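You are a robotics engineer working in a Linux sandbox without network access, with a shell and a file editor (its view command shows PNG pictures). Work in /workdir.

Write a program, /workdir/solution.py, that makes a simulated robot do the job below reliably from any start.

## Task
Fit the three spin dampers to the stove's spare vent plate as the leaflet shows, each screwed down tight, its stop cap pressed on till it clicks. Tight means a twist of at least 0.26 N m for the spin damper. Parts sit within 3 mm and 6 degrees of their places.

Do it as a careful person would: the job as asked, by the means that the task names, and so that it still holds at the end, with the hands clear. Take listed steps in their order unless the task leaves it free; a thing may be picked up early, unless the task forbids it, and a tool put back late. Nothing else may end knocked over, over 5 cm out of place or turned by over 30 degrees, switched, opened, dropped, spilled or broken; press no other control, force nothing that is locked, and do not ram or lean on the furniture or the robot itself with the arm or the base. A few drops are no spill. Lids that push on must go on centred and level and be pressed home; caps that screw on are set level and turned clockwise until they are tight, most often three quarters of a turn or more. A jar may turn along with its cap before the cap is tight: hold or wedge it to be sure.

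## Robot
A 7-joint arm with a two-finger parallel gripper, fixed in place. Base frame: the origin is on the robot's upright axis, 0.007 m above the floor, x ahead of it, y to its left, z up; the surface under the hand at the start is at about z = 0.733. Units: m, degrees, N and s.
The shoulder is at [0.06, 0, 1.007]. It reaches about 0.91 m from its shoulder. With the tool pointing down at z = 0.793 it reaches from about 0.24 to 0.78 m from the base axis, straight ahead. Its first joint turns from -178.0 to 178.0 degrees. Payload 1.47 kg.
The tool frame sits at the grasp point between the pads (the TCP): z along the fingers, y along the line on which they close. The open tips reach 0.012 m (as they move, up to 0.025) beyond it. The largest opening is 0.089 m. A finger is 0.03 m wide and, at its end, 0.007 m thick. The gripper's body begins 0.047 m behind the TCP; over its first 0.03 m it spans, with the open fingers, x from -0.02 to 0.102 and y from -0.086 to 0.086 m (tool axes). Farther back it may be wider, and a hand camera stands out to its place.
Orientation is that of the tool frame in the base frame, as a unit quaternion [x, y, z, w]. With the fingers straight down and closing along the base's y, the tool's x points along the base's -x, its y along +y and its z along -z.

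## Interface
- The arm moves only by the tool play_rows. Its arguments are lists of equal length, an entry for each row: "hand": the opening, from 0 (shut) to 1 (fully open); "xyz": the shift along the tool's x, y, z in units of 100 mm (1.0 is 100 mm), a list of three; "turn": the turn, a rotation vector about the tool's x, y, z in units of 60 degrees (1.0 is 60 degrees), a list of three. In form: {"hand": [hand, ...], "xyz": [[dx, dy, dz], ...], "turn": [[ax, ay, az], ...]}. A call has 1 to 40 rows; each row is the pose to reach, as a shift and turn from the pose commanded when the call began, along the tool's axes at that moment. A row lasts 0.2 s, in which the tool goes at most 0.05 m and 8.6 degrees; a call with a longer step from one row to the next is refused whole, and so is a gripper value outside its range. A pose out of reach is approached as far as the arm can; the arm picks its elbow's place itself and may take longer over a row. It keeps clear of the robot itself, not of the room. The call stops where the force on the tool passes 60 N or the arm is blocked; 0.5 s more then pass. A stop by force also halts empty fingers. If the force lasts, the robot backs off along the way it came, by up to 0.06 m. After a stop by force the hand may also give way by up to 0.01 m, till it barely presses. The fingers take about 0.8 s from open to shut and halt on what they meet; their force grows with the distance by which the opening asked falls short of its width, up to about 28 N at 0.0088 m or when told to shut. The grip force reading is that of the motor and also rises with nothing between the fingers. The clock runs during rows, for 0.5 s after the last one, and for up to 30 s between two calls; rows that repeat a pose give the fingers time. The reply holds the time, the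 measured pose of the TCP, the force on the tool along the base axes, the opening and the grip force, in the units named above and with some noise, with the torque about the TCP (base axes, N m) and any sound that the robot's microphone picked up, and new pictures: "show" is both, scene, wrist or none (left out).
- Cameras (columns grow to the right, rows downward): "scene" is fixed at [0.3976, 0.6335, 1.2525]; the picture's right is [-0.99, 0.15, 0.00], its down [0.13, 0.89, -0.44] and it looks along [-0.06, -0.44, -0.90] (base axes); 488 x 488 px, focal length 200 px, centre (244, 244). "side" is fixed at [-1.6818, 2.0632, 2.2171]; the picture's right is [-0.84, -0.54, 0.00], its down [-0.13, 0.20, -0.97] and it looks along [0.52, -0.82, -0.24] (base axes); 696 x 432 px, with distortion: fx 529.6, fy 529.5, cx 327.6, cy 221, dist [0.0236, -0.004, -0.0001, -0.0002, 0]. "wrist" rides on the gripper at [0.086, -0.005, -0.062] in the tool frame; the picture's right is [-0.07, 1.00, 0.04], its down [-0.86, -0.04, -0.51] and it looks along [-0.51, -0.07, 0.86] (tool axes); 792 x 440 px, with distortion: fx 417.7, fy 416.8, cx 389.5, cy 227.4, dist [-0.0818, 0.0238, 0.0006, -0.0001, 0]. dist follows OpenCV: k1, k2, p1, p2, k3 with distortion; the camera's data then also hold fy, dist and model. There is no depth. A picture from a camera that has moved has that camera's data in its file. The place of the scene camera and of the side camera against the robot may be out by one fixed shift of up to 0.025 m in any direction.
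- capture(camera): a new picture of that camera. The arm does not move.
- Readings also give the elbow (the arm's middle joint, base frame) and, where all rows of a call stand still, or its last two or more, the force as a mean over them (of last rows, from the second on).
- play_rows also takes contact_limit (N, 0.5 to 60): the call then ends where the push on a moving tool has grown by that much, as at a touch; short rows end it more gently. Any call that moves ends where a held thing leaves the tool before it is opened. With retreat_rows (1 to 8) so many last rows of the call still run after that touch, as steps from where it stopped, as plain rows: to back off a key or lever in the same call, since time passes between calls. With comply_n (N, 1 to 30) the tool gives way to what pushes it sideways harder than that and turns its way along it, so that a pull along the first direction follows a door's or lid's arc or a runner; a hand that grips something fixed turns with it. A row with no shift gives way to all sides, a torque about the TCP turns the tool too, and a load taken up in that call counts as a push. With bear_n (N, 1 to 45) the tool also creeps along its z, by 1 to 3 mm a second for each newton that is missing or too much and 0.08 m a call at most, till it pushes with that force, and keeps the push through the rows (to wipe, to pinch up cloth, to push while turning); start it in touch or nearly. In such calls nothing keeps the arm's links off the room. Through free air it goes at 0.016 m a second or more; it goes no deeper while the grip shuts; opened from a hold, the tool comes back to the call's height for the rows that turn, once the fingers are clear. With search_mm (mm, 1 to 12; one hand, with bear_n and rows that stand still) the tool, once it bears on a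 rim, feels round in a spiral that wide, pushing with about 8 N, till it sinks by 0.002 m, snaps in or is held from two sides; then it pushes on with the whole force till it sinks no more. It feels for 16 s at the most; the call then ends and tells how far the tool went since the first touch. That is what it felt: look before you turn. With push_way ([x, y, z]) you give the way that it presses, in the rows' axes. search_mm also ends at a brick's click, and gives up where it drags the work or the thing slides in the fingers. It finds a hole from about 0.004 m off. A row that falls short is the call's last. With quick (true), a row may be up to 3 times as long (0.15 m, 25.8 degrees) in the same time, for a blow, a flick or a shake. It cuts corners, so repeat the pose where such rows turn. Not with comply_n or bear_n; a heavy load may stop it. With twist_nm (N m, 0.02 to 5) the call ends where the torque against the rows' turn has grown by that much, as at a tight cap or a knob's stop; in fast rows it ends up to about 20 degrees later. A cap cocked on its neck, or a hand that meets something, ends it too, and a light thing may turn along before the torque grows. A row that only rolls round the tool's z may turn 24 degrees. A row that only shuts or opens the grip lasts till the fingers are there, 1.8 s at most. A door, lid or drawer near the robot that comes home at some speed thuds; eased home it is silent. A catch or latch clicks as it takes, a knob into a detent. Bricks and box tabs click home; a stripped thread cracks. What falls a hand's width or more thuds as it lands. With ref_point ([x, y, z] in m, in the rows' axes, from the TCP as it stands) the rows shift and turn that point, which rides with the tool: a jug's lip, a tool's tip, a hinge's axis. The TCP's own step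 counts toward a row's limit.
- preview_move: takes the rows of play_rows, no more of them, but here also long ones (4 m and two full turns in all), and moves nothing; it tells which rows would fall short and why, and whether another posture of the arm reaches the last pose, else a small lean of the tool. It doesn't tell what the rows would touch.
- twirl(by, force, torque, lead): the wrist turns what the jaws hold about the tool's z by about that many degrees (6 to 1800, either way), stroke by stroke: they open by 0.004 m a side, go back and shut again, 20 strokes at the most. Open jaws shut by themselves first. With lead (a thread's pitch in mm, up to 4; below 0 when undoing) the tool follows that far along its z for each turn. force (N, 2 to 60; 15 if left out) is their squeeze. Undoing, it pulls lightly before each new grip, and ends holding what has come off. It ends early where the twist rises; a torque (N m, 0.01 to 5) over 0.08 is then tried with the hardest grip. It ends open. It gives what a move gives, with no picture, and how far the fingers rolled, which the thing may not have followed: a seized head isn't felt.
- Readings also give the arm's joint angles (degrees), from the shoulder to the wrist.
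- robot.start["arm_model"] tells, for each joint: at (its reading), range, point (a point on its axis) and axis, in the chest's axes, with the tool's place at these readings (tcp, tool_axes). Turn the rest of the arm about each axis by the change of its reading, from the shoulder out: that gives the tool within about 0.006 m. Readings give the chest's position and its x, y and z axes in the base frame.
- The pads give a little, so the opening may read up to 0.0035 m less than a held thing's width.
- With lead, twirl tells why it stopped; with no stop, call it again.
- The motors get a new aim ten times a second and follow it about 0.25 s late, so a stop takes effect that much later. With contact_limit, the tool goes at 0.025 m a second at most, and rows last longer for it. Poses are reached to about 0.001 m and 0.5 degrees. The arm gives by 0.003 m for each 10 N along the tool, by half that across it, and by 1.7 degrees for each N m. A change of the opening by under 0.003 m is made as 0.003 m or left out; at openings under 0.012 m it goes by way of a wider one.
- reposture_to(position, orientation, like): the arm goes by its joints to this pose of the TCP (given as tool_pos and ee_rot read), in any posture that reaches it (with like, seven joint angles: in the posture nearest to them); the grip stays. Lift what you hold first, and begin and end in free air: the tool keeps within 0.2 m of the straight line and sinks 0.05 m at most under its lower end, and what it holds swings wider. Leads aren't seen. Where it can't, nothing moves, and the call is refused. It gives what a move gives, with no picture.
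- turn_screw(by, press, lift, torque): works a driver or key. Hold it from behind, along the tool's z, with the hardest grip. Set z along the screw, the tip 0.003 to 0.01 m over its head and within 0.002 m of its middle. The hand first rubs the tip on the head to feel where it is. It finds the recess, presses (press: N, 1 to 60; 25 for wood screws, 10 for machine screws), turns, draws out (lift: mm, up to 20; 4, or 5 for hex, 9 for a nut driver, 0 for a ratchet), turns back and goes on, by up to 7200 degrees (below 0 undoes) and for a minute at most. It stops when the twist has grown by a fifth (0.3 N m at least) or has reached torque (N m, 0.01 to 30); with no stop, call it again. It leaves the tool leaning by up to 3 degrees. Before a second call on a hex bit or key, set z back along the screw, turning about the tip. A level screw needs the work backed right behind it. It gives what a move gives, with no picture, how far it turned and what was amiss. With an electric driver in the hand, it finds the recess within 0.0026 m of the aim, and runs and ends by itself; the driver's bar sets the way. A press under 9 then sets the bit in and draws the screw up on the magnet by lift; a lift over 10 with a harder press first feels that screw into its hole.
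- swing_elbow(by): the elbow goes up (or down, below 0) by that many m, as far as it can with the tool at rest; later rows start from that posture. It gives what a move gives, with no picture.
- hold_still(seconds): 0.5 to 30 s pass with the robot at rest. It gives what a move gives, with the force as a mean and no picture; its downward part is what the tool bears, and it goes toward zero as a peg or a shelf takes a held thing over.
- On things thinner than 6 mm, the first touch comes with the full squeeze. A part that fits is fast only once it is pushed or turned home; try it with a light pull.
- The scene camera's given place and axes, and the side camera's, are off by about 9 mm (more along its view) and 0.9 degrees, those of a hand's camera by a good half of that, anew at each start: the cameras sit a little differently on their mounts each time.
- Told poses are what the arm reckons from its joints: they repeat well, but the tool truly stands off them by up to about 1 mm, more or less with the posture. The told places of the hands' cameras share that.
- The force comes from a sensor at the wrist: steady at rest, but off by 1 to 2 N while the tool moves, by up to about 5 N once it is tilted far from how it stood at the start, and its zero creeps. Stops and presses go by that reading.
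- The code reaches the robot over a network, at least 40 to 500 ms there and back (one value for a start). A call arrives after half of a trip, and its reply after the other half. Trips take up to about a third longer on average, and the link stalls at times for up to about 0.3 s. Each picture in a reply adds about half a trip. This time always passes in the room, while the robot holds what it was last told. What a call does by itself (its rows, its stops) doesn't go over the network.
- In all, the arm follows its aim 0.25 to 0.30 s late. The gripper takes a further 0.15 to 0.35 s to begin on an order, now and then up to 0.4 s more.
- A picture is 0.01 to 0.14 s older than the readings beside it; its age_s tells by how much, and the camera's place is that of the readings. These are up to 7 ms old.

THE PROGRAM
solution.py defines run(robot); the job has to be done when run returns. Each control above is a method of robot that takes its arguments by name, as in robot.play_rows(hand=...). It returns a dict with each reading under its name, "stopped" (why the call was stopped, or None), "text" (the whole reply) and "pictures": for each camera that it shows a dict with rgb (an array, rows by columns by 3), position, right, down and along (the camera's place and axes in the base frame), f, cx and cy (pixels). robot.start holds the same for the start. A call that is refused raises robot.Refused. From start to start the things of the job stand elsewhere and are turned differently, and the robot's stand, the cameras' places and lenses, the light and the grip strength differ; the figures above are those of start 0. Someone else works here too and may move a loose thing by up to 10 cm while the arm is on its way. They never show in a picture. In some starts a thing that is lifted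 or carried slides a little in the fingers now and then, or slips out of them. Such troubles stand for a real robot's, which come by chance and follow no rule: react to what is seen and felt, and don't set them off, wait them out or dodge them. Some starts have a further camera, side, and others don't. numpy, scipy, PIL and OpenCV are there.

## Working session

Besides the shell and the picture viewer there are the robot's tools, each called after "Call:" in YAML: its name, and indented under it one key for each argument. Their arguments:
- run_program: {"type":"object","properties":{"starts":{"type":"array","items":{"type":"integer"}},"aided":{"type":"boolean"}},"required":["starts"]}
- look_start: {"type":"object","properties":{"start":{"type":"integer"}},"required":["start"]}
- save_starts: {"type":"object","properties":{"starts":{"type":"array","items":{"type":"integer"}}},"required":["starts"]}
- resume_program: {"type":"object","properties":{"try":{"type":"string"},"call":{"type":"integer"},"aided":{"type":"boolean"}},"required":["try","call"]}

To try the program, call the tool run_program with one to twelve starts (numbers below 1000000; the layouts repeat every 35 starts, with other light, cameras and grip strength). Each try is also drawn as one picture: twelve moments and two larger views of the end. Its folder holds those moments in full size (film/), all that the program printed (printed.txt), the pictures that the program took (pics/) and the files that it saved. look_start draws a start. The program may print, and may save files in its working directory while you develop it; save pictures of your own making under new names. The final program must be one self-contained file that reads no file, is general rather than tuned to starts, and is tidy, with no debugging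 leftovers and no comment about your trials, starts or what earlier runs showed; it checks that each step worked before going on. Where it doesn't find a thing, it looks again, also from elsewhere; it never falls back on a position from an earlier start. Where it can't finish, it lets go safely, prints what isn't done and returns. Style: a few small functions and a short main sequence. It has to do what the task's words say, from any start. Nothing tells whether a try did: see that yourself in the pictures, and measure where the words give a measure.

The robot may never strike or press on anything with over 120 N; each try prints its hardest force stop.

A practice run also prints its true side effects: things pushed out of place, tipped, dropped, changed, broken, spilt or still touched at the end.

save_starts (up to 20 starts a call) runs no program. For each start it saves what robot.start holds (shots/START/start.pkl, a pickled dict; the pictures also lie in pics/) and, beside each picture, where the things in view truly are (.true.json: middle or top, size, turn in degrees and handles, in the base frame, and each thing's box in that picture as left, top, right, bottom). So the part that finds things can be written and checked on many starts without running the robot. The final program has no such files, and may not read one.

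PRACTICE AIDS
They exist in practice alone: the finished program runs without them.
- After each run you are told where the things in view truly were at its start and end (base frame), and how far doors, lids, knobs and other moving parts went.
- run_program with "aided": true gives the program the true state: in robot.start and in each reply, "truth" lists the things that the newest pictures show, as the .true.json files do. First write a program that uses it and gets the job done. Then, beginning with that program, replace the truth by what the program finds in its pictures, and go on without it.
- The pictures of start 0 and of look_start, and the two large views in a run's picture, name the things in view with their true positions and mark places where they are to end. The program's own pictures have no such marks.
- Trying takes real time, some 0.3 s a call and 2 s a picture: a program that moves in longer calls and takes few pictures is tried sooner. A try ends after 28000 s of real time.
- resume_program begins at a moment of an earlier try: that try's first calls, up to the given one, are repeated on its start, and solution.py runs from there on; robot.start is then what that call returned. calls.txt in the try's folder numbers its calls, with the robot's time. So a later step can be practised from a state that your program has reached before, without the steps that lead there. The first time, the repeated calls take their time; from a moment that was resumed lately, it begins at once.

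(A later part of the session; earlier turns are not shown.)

View /workdir/pics/ends.png

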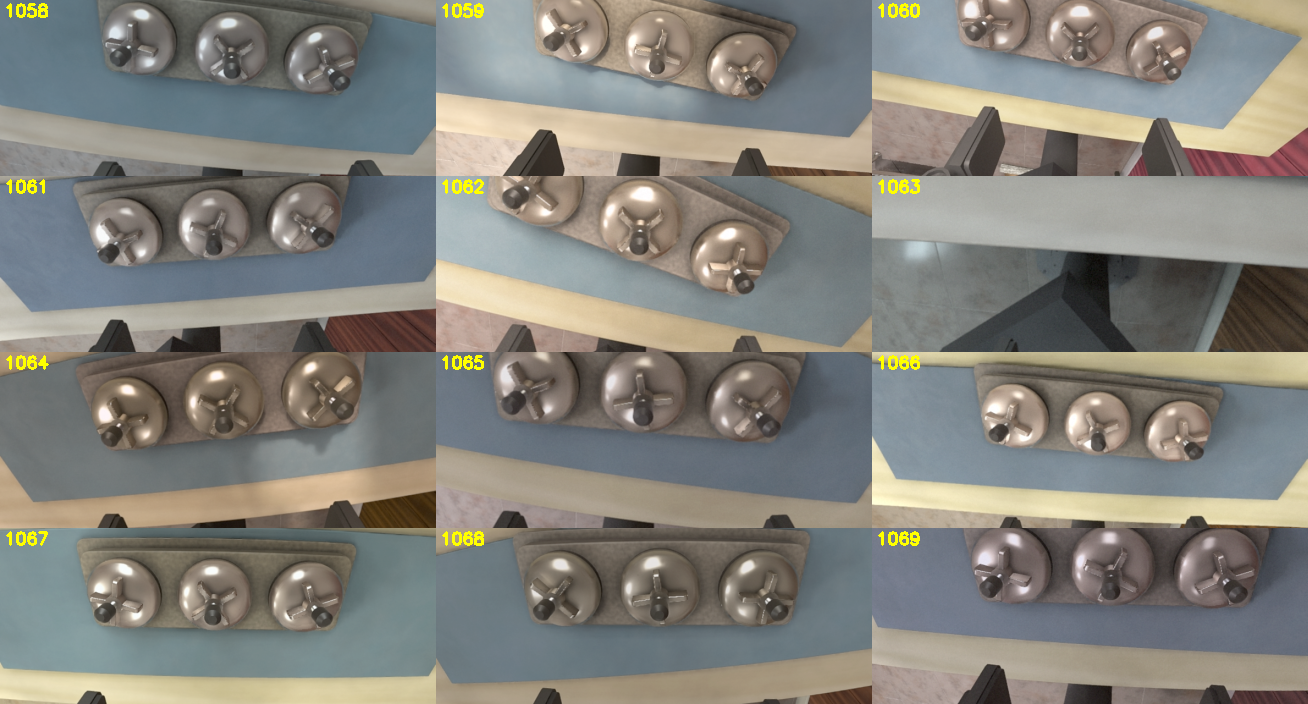

